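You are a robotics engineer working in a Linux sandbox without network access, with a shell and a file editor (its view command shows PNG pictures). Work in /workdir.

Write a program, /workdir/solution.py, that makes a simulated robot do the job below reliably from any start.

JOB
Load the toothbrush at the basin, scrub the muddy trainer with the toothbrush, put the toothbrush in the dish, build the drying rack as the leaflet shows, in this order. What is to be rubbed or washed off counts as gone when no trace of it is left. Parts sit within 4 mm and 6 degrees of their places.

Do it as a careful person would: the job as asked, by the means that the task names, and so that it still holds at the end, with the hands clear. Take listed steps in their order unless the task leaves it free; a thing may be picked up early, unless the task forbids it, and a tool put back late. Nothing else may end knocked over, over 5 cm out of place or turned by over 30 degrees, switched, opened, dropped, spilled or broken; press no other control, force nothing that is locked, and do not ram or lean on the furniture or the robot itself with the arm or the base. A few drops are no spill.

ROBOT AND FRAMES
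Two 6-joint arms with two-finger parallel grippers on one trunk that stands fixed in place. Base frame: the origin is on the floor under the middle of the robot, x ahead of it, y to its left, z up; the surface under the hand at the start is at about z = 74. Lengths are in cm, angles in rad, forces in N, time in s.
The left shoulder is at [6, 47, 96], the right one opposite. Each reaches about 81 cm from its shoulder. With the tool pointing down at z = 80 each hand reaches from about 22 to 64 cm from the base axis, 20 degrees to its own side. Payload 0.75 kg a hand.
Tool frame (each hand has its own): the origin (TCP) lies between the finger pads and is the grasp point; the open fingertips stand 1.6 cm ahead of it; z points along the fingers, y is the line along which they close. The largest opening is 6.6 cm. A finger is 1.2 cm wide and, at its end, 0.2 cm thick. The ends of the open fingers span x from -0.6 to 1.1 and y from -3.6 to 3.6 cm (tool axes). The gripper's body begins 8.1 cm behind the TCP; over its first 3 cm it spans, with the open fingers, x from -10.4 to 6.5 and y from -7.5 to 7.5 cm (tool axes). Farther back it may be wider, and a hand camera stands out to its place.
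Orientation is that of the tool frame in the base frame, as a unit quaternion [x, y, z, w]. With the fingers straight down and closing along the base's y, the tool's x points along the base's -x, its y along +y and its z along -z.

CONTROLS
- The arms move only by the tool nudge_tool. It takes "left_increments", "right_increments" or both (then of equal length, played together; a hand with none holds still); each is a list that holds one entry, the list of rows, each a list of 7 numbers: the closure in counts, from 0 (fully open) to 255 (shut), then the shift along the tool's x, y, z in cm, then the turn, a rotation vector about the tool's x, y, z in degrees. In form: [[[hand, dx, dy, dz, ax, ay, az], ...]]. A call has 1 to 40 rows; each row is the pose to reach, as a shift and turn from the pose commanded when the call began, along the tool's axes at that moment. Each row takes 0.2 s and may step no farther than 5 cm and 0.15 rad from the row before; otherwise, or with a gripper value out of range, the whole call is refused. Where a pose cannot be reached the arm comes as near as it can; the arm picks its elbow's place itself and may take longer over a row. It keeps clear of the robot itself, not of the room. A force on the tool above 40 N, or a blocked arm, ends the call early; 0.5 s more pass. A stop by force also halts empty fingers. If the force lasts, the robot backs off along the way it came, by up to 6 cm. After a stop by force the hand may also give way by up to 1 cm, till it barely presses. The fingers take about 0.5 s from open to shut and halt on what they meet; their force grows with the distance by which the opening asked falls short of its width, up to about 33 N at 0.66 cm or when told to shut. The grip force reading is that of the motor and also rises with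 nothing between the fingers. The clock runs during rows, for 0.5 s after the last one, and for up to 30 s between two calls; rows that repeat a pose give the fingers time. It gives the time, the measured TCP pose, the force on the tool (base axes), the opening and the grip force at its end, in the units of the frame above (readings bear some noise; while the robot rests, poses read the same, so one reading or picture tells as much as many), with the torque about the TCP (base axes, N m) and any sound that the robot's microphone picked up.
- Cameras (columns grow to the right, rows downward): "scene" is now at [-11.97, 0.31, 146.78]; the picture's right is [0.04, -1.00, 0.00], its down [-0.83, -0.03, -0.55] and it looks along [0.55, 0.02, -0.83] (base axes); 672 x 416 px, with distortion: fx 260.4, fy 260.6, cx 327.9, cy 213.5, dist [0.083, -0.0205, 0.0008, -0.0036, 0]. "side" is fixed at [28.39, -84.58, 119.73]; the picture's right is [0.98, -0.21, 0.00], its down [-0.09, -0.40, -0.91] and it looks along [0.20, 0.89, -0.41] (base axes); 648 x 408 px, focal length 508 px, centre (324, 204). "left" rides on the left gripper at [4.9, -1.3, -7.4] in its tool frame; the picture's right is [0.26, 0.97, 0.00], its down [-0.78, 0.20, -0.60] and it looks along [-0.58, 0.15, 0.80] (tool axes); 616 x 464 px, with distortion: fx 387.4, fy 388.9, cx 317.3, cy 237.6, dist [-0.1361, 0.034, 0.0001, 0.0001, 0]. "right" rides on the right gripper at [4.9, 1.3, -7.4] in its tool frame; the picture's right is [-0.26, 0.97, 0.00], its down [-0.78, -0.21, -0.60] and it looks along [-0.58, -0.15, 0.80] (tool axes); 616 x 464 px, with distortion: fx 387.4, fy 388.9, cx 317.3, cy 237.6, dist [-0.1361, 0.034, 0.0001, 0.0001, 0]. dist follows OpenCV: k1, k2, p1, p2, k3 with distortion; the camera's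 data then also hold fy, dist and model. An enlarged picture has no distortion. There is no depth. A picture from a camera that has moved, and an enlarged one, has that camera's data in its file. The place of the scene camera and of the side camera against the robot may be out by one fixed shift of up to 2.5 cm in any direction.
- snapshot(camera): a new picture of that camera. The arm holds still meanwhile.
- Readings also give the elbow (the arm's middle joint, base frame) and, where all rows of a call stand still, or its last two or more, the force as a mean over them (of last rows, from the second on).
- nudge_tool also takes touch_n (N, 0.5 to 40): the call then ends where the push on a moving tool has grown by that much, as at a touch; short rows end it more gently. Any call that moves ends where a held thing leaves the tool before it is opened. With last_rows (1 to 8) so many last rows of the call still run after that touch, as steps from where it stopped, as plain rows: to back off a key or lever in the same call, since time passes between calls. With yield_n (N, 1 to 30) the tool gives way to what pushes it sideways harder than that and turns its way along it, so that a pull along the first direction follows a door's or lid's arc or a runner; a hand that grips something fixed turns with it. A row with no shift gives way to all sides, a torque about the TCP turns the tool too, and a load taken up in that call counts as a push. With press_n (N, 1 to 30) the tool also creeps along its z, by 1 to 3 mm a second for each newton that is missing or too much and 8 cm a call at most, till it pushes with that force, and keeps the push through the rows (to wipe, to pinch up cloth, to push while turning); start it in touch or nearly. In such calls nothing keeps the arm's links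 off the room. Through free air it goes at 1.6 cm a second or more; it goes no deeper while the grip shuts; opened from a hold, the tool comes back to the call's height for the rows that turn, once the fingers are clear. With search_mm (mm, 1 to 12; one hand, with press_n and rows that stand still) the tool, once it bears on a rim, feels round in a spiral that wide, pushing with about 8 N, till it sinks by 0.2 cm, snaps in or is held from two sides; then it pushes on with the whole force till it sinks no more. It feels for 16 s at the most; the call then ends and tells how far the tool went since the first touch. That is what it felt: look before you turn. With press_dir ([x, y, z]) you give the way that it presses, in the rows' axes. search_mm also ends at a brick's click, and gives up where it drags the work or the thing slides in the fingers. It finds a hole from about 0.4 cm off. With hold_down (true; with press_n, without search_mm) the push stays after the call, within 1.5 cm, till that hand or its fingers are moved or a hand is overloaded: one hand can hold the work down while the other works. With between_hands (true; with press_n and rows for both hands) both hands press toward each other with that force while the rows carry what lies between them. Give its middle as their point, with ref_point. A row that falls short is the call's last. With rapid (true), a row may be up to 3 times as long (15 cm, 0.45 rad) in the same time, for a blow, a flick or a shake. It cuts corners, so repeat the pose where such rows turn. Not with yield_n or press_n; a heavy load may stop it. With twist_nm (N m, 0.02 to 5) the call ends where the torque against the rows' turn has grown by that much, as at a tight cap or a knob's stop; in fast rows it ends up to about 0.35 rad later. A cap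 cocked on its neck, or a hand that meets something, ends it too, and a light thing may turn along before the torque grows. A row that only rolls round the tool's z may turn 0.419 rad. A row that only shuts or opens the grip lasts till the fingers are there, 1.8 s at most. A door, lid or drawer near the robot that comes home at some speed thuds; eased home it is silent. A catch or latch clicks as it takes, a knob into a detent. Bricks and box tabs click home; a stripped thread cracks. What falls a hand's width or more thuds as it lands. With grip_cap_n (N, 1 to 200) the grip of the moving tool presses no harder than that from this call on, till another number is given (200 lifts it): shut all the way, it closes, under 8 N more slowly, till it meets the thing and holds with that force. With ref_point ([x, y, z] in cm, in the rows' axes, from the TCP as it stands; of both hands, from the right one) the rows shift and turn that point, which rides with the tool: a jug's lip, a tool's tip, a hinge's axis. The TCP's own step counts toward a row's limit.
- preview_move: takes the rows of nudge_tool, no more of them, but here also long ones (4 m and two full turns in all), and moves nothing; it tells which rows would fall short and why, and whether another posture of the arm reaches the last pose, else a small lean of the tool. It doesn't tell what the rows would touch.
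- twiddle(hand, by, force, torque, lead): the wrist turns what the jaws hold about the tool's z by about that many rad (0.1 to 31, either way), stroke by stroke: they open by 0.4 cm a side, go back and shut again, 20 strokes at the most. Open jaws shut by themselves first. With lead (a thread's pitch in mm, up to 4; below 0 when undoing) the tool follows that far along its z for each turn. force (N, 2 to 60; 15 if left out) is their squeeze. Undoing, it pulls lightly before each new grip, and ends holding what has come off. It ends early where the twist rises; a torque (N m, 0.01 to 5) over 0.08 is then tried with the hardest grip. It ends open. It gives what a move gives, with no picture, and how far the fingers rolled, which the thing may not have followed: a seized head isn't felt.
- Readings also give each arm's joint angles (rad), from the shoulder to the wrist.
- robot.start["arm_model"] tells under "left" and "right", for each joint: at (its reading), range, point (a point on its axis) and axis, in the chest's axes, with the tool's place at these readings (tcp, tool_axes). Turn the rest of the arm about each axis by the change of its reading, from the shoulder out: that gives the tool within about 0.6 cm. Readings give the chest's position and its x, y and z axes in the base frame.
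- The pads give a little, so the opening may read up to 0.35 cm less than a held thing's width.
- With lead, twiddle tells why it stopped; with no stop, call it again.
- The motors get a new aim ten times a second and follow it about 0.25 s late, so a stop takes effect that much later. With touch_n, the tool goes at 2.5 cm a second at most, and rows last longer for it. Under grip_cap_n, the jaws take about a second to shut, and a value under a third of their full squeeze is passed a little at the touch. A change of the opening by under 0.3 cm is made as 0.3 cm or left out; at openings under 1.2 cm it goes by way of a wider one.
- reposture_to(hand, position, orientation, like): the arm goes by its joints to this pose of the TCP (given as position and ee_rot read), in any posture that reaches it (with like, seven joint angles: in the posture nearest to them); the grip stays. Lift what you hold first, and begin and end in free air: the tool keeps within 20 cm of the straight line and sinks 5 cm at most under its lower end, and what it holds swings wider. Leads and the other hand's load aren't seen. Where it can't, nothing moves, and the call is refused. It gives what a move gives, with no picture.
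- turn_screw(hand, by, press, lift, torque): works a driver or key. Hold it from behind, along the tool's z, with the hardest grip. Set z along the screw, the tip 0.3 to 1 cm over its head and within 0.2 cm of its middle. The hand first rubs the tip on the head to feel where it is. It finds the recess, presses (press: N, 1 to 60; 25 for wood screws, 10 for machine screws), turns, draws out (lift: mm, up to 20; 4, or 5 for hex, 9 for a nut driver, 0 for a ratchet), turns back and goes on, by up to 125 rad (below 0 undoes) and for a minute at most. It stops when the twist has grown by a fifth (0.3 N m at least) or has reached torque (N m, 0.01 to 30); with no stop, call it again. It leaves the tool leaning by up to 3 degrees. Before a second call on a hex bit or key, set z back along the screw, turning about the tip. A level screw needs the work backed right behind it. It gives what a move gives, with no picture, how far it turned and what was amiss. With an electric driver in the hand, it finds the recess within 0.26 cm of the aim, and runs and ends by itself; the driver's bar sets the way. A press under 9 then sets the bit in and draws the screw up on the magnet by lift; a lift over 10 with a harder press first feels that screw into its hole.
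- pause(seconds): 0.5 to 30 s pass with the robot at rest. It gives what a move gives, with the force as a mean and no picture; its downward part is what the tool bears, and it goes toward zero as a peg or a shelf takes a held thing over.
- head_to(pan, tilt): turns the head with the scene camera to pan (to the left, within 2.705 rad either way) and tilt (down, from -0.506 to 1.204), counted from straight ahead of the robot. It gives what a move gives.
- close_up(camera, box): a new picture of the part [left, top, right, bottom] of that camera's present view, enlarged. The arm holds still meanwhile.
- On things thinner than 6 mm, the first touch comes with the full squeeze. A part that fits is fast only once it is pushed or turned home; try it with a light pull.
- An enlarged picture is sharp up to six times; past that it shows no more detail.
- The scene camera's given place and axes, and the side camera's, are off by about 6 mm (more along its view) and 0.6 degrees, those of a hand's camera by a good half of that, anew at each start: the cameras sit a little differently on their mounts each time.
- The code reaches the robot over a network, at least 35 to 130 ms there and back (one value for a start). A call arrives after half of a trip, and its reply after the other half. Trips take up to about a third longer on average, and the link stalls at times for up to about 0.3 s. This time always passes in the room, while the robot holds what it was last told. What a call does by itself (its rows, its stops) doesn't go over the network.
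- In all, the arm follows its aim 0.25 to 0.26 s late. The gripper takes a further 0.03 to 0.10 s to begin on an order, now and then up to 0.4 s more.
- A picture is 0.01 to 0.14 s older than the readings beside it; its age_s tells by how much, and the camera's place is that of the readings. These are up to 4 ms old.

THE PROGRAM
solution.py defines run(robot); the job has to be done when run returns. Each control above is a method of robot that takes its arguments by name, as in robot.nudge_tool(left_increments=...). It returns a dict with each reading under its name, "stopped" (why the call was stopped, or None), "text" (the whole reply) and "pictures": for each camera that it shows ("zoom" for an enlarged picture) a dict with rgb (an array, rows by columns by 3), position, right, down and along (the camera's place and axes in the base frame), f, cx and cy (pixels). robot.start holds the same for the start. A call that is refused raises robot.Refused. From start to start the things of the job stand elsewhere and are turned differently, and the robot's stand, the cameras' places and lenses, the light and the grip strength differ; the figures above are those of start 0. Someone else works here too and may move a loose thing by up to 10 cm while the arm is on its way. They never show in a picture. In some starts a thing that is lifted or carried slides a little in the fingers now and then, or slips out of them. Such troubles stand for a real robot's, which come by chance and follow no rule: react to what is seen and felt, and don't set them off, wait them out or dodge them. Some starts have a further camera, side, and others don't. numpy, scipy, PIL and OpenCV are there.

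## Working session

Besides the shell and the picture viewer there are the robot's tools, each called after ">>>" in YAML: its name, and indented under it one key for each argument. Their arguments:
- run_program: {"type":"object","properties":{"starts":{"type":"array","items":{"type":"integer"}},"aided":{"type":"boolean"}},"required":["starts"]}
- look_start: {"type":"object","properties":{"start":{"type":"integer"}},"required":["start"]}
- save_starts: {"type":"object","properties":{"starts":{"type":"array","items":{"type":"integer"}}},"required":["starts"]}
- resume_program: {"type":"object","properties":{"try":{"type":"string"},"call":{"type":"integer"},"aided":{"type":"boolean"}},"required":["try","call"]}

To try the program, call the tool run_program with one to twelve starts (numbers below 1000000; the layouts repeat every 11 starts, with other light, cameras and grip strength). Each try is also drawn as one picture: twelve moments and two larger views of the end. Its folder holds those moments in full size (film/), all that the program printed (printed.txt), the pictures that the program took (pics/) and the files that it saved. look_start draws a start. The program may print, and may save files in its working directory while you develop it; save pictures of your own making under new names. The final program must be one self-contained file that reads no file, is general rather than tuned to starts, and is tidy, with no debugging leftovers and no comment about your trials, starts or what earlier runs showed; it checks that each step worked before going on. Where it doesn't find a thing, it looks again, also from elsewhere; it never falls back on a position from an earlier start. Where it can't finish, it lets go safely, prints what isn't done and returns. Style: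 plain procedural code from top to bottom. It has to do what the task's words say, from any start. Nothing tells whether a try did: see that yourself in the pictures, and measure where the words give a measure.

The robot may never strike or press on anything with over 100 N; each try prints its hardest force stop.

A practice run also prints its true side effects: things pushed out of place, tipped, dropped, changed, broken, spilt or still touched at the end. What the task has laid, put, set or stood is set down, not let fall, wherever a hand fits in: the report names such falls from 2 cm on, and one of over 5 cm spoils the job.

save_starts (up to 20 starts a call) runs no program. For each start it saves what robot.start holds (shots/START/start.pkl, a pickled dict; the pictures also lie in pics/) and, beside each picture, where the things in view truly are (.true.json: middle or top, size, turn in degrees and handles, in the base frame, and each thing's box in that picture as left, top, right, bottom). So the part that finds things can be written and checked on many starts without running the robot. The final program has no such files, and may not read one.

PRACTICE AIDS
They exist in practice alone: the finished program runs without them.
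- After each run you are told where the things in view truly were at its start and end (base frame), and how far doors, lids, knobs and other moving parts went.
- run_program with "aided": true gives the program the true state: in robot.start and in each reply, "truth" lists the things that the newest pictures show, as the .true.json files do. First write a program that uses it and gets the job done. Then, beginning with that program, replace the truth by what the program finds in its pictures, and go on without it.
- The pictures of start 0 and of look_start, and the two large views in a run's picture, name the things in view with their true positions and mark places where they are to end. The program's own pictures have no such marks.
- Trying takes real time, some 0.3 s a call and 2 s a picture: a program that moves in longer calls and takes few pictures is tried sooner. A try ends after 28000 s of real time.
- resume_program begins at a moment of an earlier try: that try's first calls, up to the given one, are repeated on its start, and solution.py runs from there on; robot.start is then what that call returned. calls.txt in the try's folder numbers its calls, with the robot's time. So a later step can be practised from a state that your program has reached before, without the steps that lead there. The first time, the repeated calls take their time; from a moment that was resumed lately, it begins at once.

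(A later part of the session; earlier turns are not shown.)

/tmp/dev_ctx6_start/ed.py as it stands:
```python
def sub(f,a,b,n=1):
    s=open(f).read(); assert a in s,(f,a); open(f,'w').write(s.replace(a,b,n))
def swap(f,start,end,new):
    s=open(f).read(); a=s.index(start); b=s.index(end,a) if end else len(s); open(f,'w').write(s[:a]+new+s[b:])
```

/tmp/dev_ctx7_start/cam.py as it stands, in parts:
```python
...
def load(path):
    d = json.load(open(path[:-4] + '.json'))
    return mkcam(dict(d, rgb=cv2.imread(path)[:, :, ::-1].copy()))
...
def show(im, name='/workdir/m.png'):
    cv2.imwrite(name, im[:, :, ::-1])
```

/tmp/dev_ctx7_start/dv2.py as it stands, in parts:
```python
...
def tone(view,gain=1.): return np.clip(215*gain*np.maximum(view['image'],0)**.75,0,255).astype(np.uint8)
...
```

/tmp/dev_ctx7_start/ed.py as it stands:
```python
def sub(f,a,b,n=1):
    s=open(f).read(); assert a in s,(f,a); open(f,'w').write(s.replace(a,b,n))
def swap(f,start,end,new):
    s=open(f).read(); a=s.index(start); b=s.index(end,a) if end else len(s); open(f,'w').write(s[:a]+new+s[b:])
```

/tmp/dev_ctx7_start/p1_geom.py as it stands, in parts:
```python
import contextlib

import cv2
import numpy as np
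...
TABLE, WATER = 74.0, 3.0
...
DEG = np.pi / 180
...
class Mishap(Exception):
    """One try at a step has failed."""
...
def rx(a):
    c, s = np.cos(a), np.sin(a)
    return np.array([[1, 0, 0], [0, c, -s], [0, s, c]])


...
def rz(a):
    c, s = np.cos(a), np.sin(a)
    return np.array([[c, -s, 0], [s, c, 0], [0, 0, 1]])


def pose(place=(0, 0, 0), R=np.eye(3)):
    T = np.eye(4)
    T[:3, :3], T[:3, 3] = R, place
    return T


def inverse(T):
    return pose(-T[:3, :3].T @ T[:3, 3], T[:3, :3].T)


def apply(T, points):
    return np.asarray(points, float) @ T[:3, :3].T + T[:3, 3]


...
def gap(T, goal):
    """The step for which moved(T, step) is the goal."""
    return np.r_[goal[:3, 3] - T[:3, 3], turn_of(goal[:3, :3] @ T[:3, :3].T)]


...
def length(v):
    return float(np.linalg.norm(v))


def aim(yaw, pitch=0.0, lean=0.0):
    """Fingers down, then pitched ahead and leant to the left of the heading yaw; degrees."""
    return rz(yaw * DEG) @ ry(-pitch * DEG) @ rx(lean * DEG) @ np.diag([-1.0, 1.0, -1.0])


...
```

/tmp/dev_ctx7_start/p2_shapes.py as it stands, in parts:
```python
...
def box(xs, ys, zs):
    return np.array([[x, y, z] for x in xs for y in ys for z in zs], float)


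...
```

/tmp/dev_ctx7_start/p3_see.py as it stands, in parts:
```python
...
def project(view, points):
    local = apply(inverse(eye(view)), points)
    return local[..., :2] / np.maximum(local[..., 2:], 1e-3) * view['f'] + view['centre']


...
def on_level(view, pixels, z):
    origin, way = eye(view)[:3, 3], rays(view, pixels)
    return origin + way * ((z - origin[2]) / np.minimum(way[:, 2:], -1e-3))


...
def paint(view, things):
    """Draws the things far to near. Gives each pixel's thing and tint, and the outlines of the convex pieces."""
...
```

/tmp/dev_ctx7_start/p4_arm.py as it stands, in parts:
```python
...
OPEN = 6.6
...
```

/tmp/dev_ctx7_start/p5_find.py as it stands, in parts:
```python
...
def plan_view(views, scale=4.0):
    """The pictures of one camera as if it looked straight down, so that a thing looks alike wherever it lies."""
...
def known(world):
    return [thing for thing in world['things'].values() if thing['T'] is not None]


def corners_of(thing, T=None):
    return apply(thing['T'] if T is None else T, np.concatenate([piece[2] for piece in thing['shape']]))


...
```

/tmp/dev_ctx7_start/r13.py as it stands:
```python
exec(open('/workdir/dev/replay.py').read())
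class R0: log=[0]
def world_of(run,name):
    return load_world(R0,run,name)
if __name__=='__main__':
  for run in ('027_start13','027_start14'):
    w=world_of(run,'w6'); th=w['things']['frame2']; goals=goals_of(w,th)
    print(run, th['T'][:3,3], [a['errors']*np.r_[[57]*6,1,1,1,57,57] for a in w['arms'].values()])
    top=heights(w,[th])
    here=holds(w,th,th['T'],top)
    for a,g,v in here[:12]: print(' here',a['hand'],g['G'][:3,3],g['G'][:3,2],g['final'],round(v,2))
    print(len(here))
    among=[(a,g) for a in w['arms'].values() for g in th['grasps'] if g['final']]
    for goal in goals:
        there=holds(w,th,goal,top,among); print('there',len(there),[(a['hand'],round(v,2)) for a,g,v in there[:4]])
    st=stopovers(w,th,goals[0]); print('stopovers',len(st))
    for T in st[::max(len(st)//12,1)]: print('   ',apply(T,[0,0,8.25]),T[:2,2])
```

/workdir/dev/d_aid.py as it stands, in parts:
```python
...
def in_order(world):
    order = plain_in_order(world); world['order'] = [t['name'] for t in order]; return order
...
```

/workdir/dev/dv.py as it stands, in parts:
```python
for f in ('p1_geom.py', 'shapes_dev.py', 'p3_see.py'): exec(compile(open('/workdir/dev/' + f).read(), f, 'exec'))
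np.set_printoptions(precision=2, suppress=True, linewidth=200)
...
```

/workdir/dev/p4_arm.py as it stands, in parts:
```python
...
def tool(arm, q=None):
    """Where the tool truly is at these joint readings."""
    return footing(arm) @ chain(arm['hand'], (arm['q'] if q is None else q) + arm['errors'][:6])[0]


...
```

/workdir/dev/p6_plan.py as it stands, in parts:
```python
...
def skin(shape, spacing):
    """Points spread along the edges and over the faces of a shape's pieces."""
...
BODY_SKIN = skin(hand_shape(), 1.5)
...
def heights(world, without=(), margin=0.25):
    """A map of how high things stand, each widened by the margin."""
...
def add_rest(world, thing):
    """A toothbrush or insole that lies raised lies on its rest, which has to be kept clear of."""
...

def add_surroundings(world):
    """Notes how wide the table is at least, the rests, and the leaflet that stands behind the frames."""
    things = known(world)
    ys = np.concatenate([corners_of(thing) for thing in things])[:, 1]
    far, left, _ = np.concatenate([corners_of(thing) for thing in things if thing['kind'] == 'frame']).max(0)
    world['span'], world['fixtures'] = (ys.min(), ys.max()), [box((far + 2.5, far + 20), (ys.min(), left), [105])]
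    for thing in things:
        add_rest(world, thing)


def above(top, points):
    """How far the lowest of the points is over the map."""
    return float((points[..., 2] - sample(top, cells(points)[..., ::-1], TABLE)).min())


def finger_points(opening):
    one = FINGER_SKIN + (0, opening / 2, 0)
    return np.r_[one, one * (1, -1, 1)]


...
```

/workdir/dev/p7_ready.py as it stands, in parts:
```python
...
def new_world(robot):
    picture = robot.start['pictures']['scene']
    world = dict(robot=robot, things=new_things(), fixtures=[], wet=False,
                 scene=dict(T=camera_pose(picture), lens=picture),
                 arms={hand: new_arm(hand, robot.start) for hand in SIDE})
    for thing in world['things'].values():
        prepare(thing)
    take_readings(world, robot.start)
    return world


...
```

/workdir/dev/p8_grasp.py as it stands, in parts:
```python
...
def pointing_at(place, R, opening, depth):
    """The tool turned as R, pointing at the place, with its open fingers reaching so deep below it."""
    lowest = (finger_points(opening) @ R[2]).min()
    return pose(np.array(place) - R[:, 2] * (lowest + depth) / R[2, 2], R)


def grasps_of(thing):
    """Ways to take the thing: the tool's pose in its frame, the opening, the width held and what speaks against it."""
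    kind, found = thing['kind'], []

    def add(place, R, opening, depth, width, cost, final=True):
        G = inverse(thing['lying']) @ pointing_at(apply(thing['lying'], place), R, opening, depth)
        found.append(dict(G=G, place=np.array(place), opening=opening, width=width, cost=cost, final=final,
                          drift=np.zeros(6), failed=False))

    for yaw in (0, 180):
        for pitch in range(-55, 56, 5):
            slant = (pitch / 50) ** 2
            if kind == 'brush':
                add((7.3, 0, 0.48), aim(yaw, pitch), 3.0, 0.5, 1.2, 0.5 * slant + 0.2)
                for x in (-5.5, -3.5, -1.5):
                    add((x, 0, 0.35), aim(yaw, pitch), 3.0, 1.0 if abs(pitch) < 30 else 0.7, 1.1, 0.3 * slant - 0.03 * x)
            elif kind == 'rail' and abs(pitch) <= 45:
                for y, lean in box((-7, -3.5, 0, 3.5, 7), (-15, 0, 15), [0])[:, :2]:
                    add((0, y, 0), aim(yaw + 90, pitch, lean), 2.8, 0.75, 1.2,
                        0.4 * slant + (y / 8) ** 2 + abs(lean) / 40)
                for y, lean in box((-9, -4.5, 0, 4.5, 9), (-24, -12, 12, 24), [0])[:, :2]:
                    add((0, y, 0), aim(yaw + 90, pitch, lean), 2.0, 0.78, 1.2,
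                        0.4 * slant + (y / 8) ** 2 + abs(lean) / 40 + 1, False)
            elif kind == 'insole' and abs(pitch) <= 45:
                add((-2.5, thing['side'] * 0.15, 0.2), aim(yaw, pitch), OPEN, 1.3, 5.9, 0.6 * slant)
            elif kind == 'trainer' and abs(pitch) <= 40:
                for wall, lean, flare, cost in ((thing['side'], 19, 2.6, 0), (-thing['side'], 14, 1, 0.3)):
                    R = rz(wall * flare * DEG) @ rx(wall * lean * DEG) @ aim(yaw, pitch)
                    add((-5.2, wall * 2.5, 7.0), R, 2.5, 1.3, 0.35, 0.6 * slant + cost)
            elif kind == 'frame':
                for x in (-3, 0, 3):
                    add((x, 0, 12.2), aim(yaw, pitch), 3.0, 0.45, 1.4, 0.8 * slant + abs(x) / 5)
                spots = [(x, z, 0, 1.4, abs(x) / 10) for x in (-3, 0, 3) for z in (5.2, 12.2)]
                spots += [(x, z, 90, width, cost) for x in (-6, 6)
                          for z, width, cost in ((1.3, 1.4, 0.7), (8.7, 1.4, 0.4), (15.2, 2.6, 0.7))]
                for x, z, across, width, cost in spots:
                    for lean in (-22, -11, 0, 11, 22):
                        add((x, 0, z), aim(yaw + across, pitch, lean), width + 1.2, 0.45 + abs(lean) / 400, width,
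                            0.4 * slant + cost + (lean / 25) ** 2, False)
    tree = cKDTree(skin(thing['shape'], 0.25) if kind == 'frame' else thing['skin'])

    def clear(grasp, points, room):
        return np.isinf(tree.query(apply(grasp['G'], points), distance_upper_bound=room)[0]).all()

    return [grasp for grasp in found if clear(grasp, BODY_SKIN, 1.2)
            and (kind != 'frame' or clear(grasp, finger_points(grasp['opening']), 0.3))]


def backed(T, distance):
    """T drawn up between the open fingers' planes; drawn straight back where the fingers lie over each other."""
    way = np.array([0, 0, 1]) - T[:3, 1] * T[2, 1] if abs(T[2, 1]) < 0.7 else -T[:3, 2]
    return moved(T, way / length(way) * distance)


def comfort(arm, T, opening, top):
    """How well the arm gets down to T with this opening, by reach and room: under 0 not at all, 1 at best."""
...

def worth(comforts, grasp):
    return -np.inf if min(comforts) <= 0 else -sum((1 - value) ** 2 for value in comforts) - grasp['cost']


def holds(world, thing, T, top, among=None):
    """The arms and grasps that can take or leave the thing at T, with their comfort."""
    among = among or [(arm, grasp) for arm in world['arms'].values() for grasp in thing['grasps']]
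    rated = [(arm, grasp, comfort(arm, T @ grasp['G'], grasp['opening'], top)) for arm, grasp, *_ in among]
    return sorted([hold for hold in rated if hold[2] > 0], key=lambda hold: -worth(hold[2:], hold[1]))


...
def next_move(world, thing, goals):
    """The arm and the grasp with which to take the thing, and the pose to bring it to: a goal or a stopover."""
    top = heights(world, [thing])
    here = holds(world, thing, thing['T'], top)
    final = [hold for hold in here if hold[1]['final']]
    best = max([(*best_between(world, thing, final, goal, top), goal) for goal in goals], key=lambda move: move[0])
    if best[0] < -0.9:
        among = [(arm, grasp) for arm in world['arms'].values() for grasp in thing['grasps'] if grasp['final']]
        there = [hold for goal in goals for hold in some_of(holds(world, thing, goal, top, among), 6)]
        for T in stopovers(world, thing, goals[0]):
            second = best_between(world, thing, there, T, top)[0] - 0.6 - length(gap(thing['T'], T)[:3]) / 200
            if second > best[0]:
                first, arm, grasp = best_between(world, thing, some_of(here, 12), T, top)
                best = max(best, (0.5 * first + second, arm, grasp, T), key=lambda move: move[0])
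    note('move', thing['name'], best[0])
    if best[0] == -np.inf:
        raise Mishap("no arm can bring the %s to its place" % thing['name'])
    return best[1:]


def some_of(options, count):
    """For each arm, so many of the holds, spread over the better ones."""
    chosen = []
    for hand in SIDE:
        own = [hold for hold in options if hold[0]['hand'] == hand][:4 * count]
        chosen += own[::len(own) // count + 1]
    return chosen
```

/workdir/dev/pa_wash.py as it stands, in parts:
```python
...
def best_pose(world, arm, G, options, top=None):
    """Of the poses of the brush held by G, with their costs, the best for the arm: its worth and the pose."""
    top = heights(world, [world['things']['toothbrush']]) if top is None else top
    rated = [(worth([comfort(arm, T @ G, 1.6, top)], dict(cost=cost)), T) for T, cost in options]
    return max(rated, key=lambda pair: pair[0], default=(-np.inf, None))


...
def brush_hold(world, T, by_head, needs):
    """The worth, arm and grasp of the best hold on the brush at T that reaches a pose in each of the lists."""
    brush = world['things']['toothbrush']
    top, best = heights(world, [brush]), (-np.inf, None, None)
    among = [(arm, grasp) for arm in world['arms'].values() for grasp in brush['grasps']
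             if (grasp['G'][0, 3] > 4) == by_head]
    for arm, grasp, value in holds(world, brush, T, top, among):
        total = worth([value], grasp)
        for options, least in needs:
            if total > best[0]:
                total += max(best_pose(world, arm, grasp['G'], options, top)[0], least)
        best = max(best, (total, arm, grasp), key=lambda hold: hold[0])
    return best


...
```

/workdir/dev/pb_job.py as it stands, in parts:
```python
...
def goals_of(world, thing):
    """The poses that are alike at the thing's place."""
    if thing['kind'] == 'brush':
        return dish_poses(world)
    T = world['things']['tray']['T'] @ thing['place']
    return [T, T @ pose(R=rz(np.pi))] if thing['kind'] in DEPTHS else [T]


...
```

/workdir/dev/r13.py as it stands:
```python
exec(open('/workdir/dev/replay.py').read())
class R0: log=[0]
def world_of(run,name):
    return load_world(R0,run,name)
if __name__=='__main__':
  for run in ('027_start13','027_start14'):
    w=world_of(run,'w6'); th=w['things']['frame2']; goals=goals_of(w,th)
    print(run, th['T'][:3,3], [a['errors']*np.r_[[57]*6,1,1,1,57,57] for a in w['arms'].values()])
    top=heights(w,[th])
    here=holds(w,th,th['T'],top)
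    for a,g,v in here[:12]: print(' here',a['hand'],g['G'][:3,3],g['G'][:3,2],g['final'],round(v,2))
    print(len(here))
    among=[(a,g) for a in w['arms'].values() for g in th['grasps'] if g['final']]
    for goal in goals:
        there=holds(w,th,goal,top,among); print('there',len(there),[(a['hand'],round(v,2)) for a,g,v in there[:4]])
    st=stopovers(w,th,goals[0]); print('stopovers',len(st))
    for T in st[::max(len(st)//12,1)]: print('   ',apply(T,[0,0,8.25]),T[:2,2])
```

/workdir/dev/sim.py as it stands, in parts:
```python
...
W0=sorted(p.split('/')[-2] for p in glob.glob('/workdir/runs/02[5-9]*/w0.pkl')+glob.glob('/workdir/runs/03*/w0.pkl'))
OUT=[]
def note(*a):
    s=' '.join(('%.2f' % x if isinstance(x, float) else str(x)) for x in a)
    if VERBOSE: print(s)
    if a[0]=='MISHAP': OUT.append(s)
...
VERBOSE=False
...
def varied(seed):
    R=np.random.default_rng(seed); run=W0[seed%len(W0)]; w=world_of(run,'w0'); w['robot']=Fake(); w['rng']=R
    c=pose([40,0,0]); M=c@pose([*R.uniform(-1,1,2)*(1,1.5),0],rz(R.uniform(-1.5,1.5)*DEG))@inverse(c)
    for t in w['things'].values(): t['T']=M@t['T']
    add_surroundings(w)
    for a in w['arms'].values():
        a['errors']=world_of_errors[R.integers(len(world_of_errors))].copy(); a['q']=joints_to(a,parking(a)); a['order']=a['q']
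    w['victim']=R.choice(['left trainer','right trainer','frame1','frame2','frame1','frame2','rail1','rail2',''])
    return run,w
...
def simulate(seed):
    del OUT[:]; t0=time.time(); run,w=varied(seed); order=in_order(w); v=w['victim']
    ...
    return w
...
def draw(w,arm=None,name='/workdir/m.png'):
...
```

```bash
cd /workdir/dev; grep '^37 \|^4 \|^59 ' /tmp/s?.txt | cut -c1-400; cat > r16.py <<'E'
__name__='x'; exec(open('/workdir/dev/sim.py').read())
ims=[]
f0=follow
def follow(world,arm,path,*a,**k):
    n=len(OUT); f0(world,arm,path,*a,**k)
    if len(OUT)>n and not world.get('drawn'): world['drawn']=1; ims.append(draw(world,arm)); print(arm['hand'],arm['q'],tool(arm)[:3,3],tool(arm)[:3,2])
simulate(37)
for s,n in ((4,'frame1'),(59,'right insole')):
    w=simulate(s); ims.append(draw(w)); 
    th=w['things'][n]; top=heights(w,[th]); here=holds(w,th,th['T'],top); print(len(here), th['T'][:3,3], [a['errors']*np.r_[[57]*6,1,1,1,57,57] for a in w['arms'].values()])
    for a,g,v in here[:4]: print(' here',a['hand'],g['G'][:3,3],g['G'][:3,2],g['final'],round(v,2),round(g['cost'],2))
    among=[(a,g) for a in w['arms'].values() for g in th['grasps'] if g['final']]
    for goal in goals_of(w,th):
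        there=holds(w,th,goal,top,among); print('there',len(there),[(a['hand'],round(v,2),g['G'][:3,2]) for a,g,v in there[:4]], {a['hand'] for a,g,v in there})
ims.append(ims[0]*0)
cv2.imwrite('/workdir/m.png',cv2.resize(np.vstack([np.hstack(ims[:2]),np.hstack(ims[2:4])]),None,fx=.5,fy=.5,interpolation=cv2.INTER_AREA))
E
python3 r16.py | cut -c1-250
```

```text
/tmp/s0.txt:4 start11 frame1 FAIL 7s rt-0.0 lt-0.0 ff1-inf MISHAP no arm can bring the frame1 to its place
/tmp/s1.txt:37 start15 frame1 OK 15s rt-0.0 lt-0.0 ff2-0.9 ff1-0.7 MISHAP moved by [1. 5.] ff1-0.4 BODY -0.4 ['fit_in', 'let_go', 'glide'] BODY -0.3 ['withdraw', 'park', 'travel'] rr1-0.4 rr2-0.0 li-0.7 li-0.0 ri-0.0
/tmp/s1.txt:59 start14 frame2 FAIL 16s rt-0.0 lt-0.0 ff1-1.4 ff1-0.0 ff2-1.1 ff2-0.0 rr2-0.6 rr1-0.1 li-1.4 li-0.1 ri-inf MISHAP no arm can bring the right insole to its place
left [ 0.2   0.65  2.67  2.35  1.68 -1.64] [32.51 25.85 86.37] [ 0.48 -0.88 -0.  ]
37 start15 frame1 OK 16s rt-0.0 lt-0.0 ff2-0.9 ff1-0.7 MISHAP moved by [1. 5.] ff1-0.4 BODY -0.4 ['let_go', 'glide', 'follow'] BODY -0.3 ['park', 'travel', 'follow'] rr1-0.4 rr2-0.0 li-0.7 li-0.0 ri-0.0
4 start11 frame1 FAIL 8s rt-0.0 lt-0.0 ff1-inf MISHAP no arm can bring the frame1 to its place
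69 [62.11  6.79 74.6 ] [array([ 0.13,  0.23,  0.16, -1.31,  1.57,  2.08,  0.43,  0.96, -0.05, -0.11, -0.25]), array([ 0.12,  0.01,  0.42, -1.45, -1.51, -0.96, -0.47, -1.02, -0.15, -0.06, -0.31])]
 here left [-6.33  1.45  0.46] [ 0.19 -0.85  0.49] False 0.71 1.04
 here left [-6.34  1.42  0.31] [ 0.19 -0.8   0.56] False 0.82 1.09
 here right [-6.35  1.55 16.09] [ 0.19 -0.85 -0.49] False 0.69 1.04
 here left [-6.27  1.14  0.5 ] [ 0.19 -0.8   0.56] False 0.75 1.09
there 0 [] set()
there 81 [('right', 1.0, array([ 0., -1., -0.])), ('right', 1.0, array([ 0., -1., -0.])), ('right', 1.0, array([-0.09, -1.  , -0.  ])), ('right', 1.0, array([ 0.09, -1.  , -0.  ]))] {'right'}
59 start14 frame2 FAIL 17s rt-0.0 lt-0.0 ff1-1.4 ff1-0.0 ff2-1.1 ff2-0.0 rr2-0.6 rr1-0.1 li-1.4 li-0.1 ri-inf MISHAP no arm can bring the right insole to its place
9 [ 40.02 -39.66  75.6 ] [array([-1.35,  0.47,  0.17,  3.64, -1.7 ,  1.86, -0.59,  1.19,  0.06, -0.31, -0.42]), array([-0.42, -0.37, -0.12,  1.59, -0.83,  2.19, -0.34, -0.16, -0.36,  0.26,  0.2 ])]
 here right [-2.5  -0.15  0.5 ] [ 0.  0. -1.] True 1.0 0.0
 here right [-2.47 -0.15  0.51] [-0.09  0.   -1.  ] True 1.0 0.01
 here right [-2.53 -0.15  0.56] [ 0.09  0.   -1.  ] True 1.0 0.01
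 here right [-2.44 -0.15  0.51] [-0.17  0.   -0.98] True 1.0 0.02
there 30 [('left', 1.0, array([ 0.34,  0.  , -0.94])), ('left', 1.0, array([ 0.34, -0.  , -0.94])), ('left', 1.0, array([ 0.42,  0.  , -0.91])), ('left', 1.0, array([ 0.42, -0.  , -0.91]))] {'left', 'right'}
```

View /workdir/m.png

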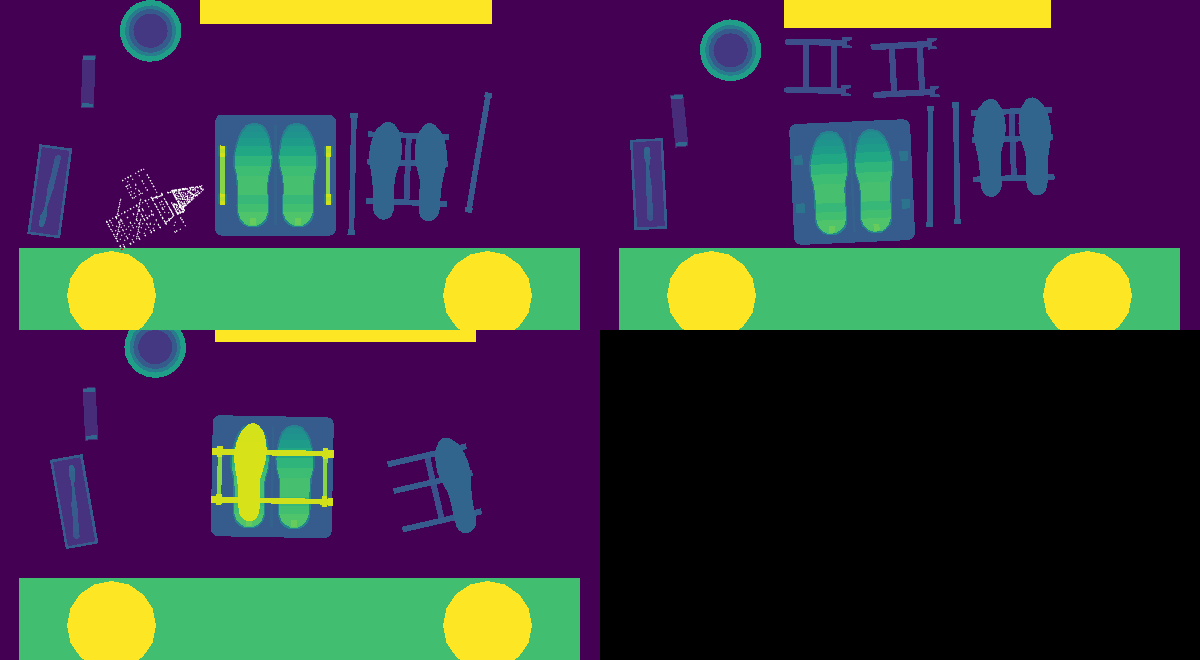

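```bash
cd /workdir/dev; python3 - <<'E'
from ed import *
swap('p8_grasp.py',"def grasps_of(","def backed",'''def grasps_of(thing):
    """Ways to take the thing: the tool's pose in its frame, the opening, the width held and what speaks against it.

    The unsure ones hold it less truly, which counts against them when it is put in its place.
    """
    kind, found = thing['kind'], []

    def add(place, R, opening, depth, width, cost, unsure=0.0):
        G = inverse(thing['lying']) @ pointing_at(apply(thing['lying'], place), R, opening, depth)
        found.append(dict(G=G, place=np.array(place), opening=opening, width=width, cost=cost, unsure=unsure,
                          drift=np.zeros(6), failed=False))

    for yaw in (0, 180):
        for pitch in range(-55, 56, 5):
            slant = (pitch / 50) ** 2
            if kind == 'brush':
                add((7.3, 0, 0.48), aim(yaw, pitch), 3.0, 0.5, 1.2, 0.5 * slant + 0.2)
                for x in (-5.5, -3.5, -1.5):
                    add((x, 0, 0.35), aim(yaw, pitch), 3.0, 1.0 if abs(pitch) < 30 else 0.7, 1.1, 0.3 * slant - 0.03 * x)
            elif kind == 'rail' and abs(pitch) <= 45:
                for ys, leans, opening, cost in (((-7, -3.5, 0, 3.5, 7), (-15, 0, 15), 2.8, 0),
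                                                 ((-9, -4.5, 0, 4.5, 9), (-24, -12, 12, 24), 2.0, 1)):
                    for y, lean in itertools.product(ys, leans):
                        add((0, y, 0), aim(yaw + 90, pitch, lean), opening, 0.75, 1.2,
                            0.4 * slant + (y / 8) ** 2 + abs(lean) / 40 + cost)
            elif kind == 'insole' and abs(pitch) <= 45:
                add((-2.5, thing['side'] * 0.15, 0.2), aim(yaw, pitch), OPEN, 1.3, 5.9, 0.6 * slant)
            elif kind == 'trainer' and abs(pitch) <= 40:
                for wall, lean, flare, cost in ((thing['side'], 19, 2.6, 0), (-thing['side'], 14, 1, 0.3)):
                    R = rz(wall * flare * DEG) @ rx(wall * lean * DEG) @ aim(yaw, pitch)
                    add((-5.2, wall * 2.5, 7.0), R, 2.5, 1.3, 0.35, 0.6 * slant + cost)
            elif kind == 'frame':
                bars = [(x, z, 0, 1.4, abs(x) / 10) for x in (-3, 0, 3) for z in (5.2, 12.2)]
                legs = [(x, z, 90, width, cost) for x in (-6, 6)
                        for z, width, cost in ((1.3, 1.4, 0.7), (8.7, 1.4, 0.4), (15.2, 2.6, 0.7))]
                for (x, z, across, width, cost), lean in itertools.product(bars + legs, (-22, -11, 0, 11, 22)):
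                    add((x, 0, z), aim(yaw + across, pitch, lean), width + (1.2 if lean else 1.6), 0.45 + abs(lean) / 400,
                        width, 0.4 * slant + cost + (lean / 25) ** 2,
                        0.4 * slant + cost + (0 if z == 12.2 and not lean else 1.5))
    tree = cKDTree(skin(thing['shape'], 0.25) if kind == 'frame' else thing['skin'])

    def clear(grasp, points, room):
        return np.isinf(tree.query(apply(grasp['G'], points), distance_upper_bound=room)[0]).all()

    return [grasp for grasp in found if clear(grasp, BODY_SKIN, 1.2)
            and (kind != 'frame' or clear(grasp, finger_points(grasp['opening']), 0.3))]


''')
swap('p8_grasp.py',"def worth(","def some_of",'''def worth(comforts, cost):
    return -np.inf if min(comforts) <= 0 else -sum((1 - value) ** 2 for value in comforts) - cost


def cost_of(grasp, final):
    return grasp['cost'] + final * grasp['unsure']


def holds(world, thing, T, top, final=False):
    """The arms and grasps that can take or leave the thing at T, with their comfort, best first."""
    rated = [(arm, grasp, comfort(arm, T @ grasp['G'], grasp['opening'], top))
             for arm in world['arms'].values() for grasp in thing['grasps']]
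    return sorted([hold for hold in rated if hold[2] > 0], key=lambda hold: -worth(hold[2:], cost_of(hold[1], final)))


def best_between(options, T, top, final, least=-np.inf):
    """Of the holds at one end of a move, the best that also serves at its other end T: worth, arm, grasp."""
    best = (-np.inf, None, None)
    for arm, grasp, value in options:
        cost = cost_of(grasp, final)
        if worth([value], cost) > max(best[0], least):
            total = worth([value, comfort(arm, T @ grasp['G'], grasp['opening'], top)], cost)
            best = max(best, (total, arm, grasp), key=lambda option: option[0])
    return best


def stopovers(world, thing, goal):
    """Free places where the thing can be left on its way, to be taken anew: on the rack, else on the table."""
    things, kind, found = world['things'], thing['kind'], []
    if kind in ('trainer', 'insole'):
        top = heights(world, [other for other in things.values() if other is thing or other['kind'] != kind], 1.0)
        spots = box([0], (-5.6, 5.6), [0]) if kind == 'trainer' else box((0, -1.5), np.arange(-7.5, 7.6, 1.5), [0])
        found += [(things['tray']['T'] @ pose(spot + (0, 0, goal[2, 3] - TABLE)), top) for spot in spots]
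    if kind != 'insole':
        lying = pose([0, 0, 0.6], thing['T'][:3, :3]) if kind == 'brush' else thing['lying']
        top = heights(world, [thing], 2.0)
        found += [(pose([x, y, TABLE], rz(yaw * DEG)) @ lying, top)
                  for x in range(30, 68, 3) for y in np.arange(world['span'][0] + 3, world['span'][1] - 3, 4)
                  for yaw in ((-20, 0, 20) if kind == 'trainer' else range(0, 360, 30))]
    return [T for T, top in found if above(top, apply(T, thing['skin'])) > -0.3]


def next_move(world, thing, goals):
    """The arm and the grasp with which to take the thing, and the pose to bring it to: a goal or a stopover."""
    top = heights(world, [thing])
    here = holds(world, thing, thing['T'], top)
    best = max([(*best_between(here, goal, top, True), goal) for goal in goals], key=lambda move: move[0])
    if best[0] < -0.9:
        there = [hold for goal in goals for hold in some_of(holds(world, thing, goal, top, True), 16)]
        for T in stopovers(world, thing, goals[0]):
            detour = 0.6 + length(gap(thing['T'], T)[:3]) / 200
            second = best_between(there, T, top, True, best[0] + detour)[0] - detour
            if second > best[0]:
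                first, arm, grasp = best_between(some_of(here, 24), T, top, False, 2 * (best[0] - second))
                best = max(best, (0.5 * first + second, arm, grasp, T), key=lambda move: move[0])
    note('move', thing['name'], best[0])
    if best[0] == -np.inf:
        raise Mishap("no arm can bring the %s to its place" % thing['name'])
    return best[1:]


''')
sub('p1_geom.py','import contextlib\n','import contextlib\nimport itertools\n')
sub('pa_wash.py',"1.6, top)], dict(cost=cost)), T)","1.6, top)], cost), T)")
swap('pa_wash.py',"    among = [(arm, grasp) for arm","        for options, least",'''    for arm, grasp, value in holds(world, brush, T, top):
        total = worth([value], grasp['cost']) if (grasp['place'][0] > 4) == by_head else -np.inf
''')
E
(timeout 570 python3 sim.py 0 30 > /tmp/s0.txt 2>&1 &  timeout 570 python3 sim.py 30 60 > /tmp/s1.txt 2>&1; wait); cat /tmp/s0.txt /tmp/s1.txt | wc -l; cat /tmp/s0.txt /tmp/s1.txt | sed 's/[a-z][a-z][0-9]*-0\.[0-9] *//g; s/MISHAP//g' | grep 'FAIL\|BODY\|LIMIT\|-[23]\.[0-9]\|Error\| no \| the \|^4 \|^59 ' | cut -c1-230
```

```text
58
4 start11 frame1 OK 31s ff1-3.3  moved by [-4.  7.] ff1-3.7 ff1-2.7 BODY -1.7 ['bring', 'fit_in', 'glide'] BODY -1.5 ['fit_in', 'let_go', 'glide'] rr2-1.1 
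37 start15 frame1 OK 14s  moved by [1. 5.] BODY -0.4 ['fit_in', 'let_go', 'glide'] BODY -0.3 ['withdraw', 'park', 'travel'] 
59 start14 frame2 OK 20s ff1-1.3 ff2-1.1 li-1.1 ri-1.1 
```

```bash
cd /workdir/dev; cat > r19.py <<'E'
__name__='x'; exec(open('/workdir/dev/sim.py').read())
run,w=varied(4); order=in_order(w)
for t in order[:3]: t['T']=goals_of(w,t)[0]
th=order[3]; goals=goals_of(w,th); VERBOSE=True
def rep():
    t0=time.time(); a,g,T=next_move(w,th,goals); top=heights(w,[th])
    print(a['hand'],g['place'],g['G'][:3,2],'to',apply(T,[0,0,8.25]),T[:2,2],comfort(a,th['T']@g['G'],g['opening'],top),comfort(a,T@g['G'],g['opening'],top),time.time()-t0)
    old=th['T']; th['T']=T; a,g,T2=next_move(w,th,goals); print(a['hand'],g['place'],g['G'][:3,2],comfort(a,th['T']@g['G'],g['opening'],top),comfort(a,T2@g['G'],g['opening'],top)); th['T']=old
rep(); print(w['fixtures'][0].min(0),w['span']); w['fixtures']=w['fixtures'][1:]; rep()
E
python3 r19.py
```

```text
move frame1 -3.27
right [ 0.   0.  12.2] [ 0.6  -0.71 -0.37] to [34.94 -1.34 82.65] [ 0. -0.] 0.30169113834410805 1.0 3.070262908935547
move frame1 -0.00
right [ 0.   0.  12.2] [ 0. -1. -0.] 1.0 1.0
[ 72.92 -37.79 105.  ] (np.float64(-37.786456759543405), np.float64(67.21659751284226))
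move frame1 -1.47
right [-6.   0.  15.2] [ 0.19 -0.85 -0.49] to [ 66.   -34.79  74.6 ] [-0.5  -0.87] 0.6905094623969612 1.0 3.253342390060425
move frame1 -0.07
right [ 0.   0.  12.2] [ 0.26 -0.97 -0.  ] 0.9996229590265656 1.0
```

```bash
cd /workdir/dev; python3 - <<'E'
from ed import *
swap('p6_plan.py',"def add_surroundings","def above(top",'''def add_surroundings(world):
    """Notes how wide the table is at least, the rests, and the leaflet: it stands under the dark print at the back."""
    things, plan = known(world), plan_view([world['view']])
    ys = np.concatenate([corners_of(thing) for thing in things])[:, 1]
    world['span'] = ys.min(), ys.max()
    for thing in things:
        add_rest(world, thing)
    free = cv2.dilate(np.uint8(paint(plan, things)[0] >= 0), np.ones((25, 25), np.uint8)) == 0
    x, y, _ = on_level(plan, np.argwhere(free & plan['valid'] & (plan['image'].max(-1) < 0.5))[:, ::-1], TABLE).T
    printed = (x > 65) & (y > ys.min() - 6) & (y < ys.max())
    if printed.sum() > 50:
        foot = np.percentile(x[printed], 1) - 3
        right, left = np.percentile(y[printed & (x < foot + 15)], (1, 99))
        world['fixtures'].append(box((foot, foot + 20), (right - 4, left + 4), [105]))


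''')
sub('sim.py','''    for t in w['things'].values(): t['T']=M@t['T']
    add_surroundings(w)
''','''    w['fixtures']=[]; add_surroundings(w); w['fixtures']=[apply(M,p) for p in w['fixtures']]; w['span']=np.add(w['span'],M[1,3]+40*M[1,0])
    for t in w['things'].values(): t['T']=M@t['T']
''')
E
cat > r18.py <<'E'
__name__='x'; exec(open('/workdir/dev/sim.py').read())
ims=[]
for run in W0[3:23]:
    w=pickle.load(open('/workdir/runs/%s/w0.pkl'%run,'rb')); plan=plan_view([w['view']]); w['fixtures']=[]; add_surroundings(w); b=w['fixtures'][-1]*(1,1,0)+(0,0,74)
    im=tone(plan); p=project(plan,[b.min(0),b.max(0)]).astype(int); cv2.rectangle(im,tuple(p[0].tolist()),tuple(p[1].tolist()),(255,0,255),2); ims.append(cv2.resize(im[:150,40:-40],None,fx=.6,fy=.6,interpolation=cv2.INTER_AREA))
show(ims,4)
E
python3 r18.py
```

```text
(no output)
```

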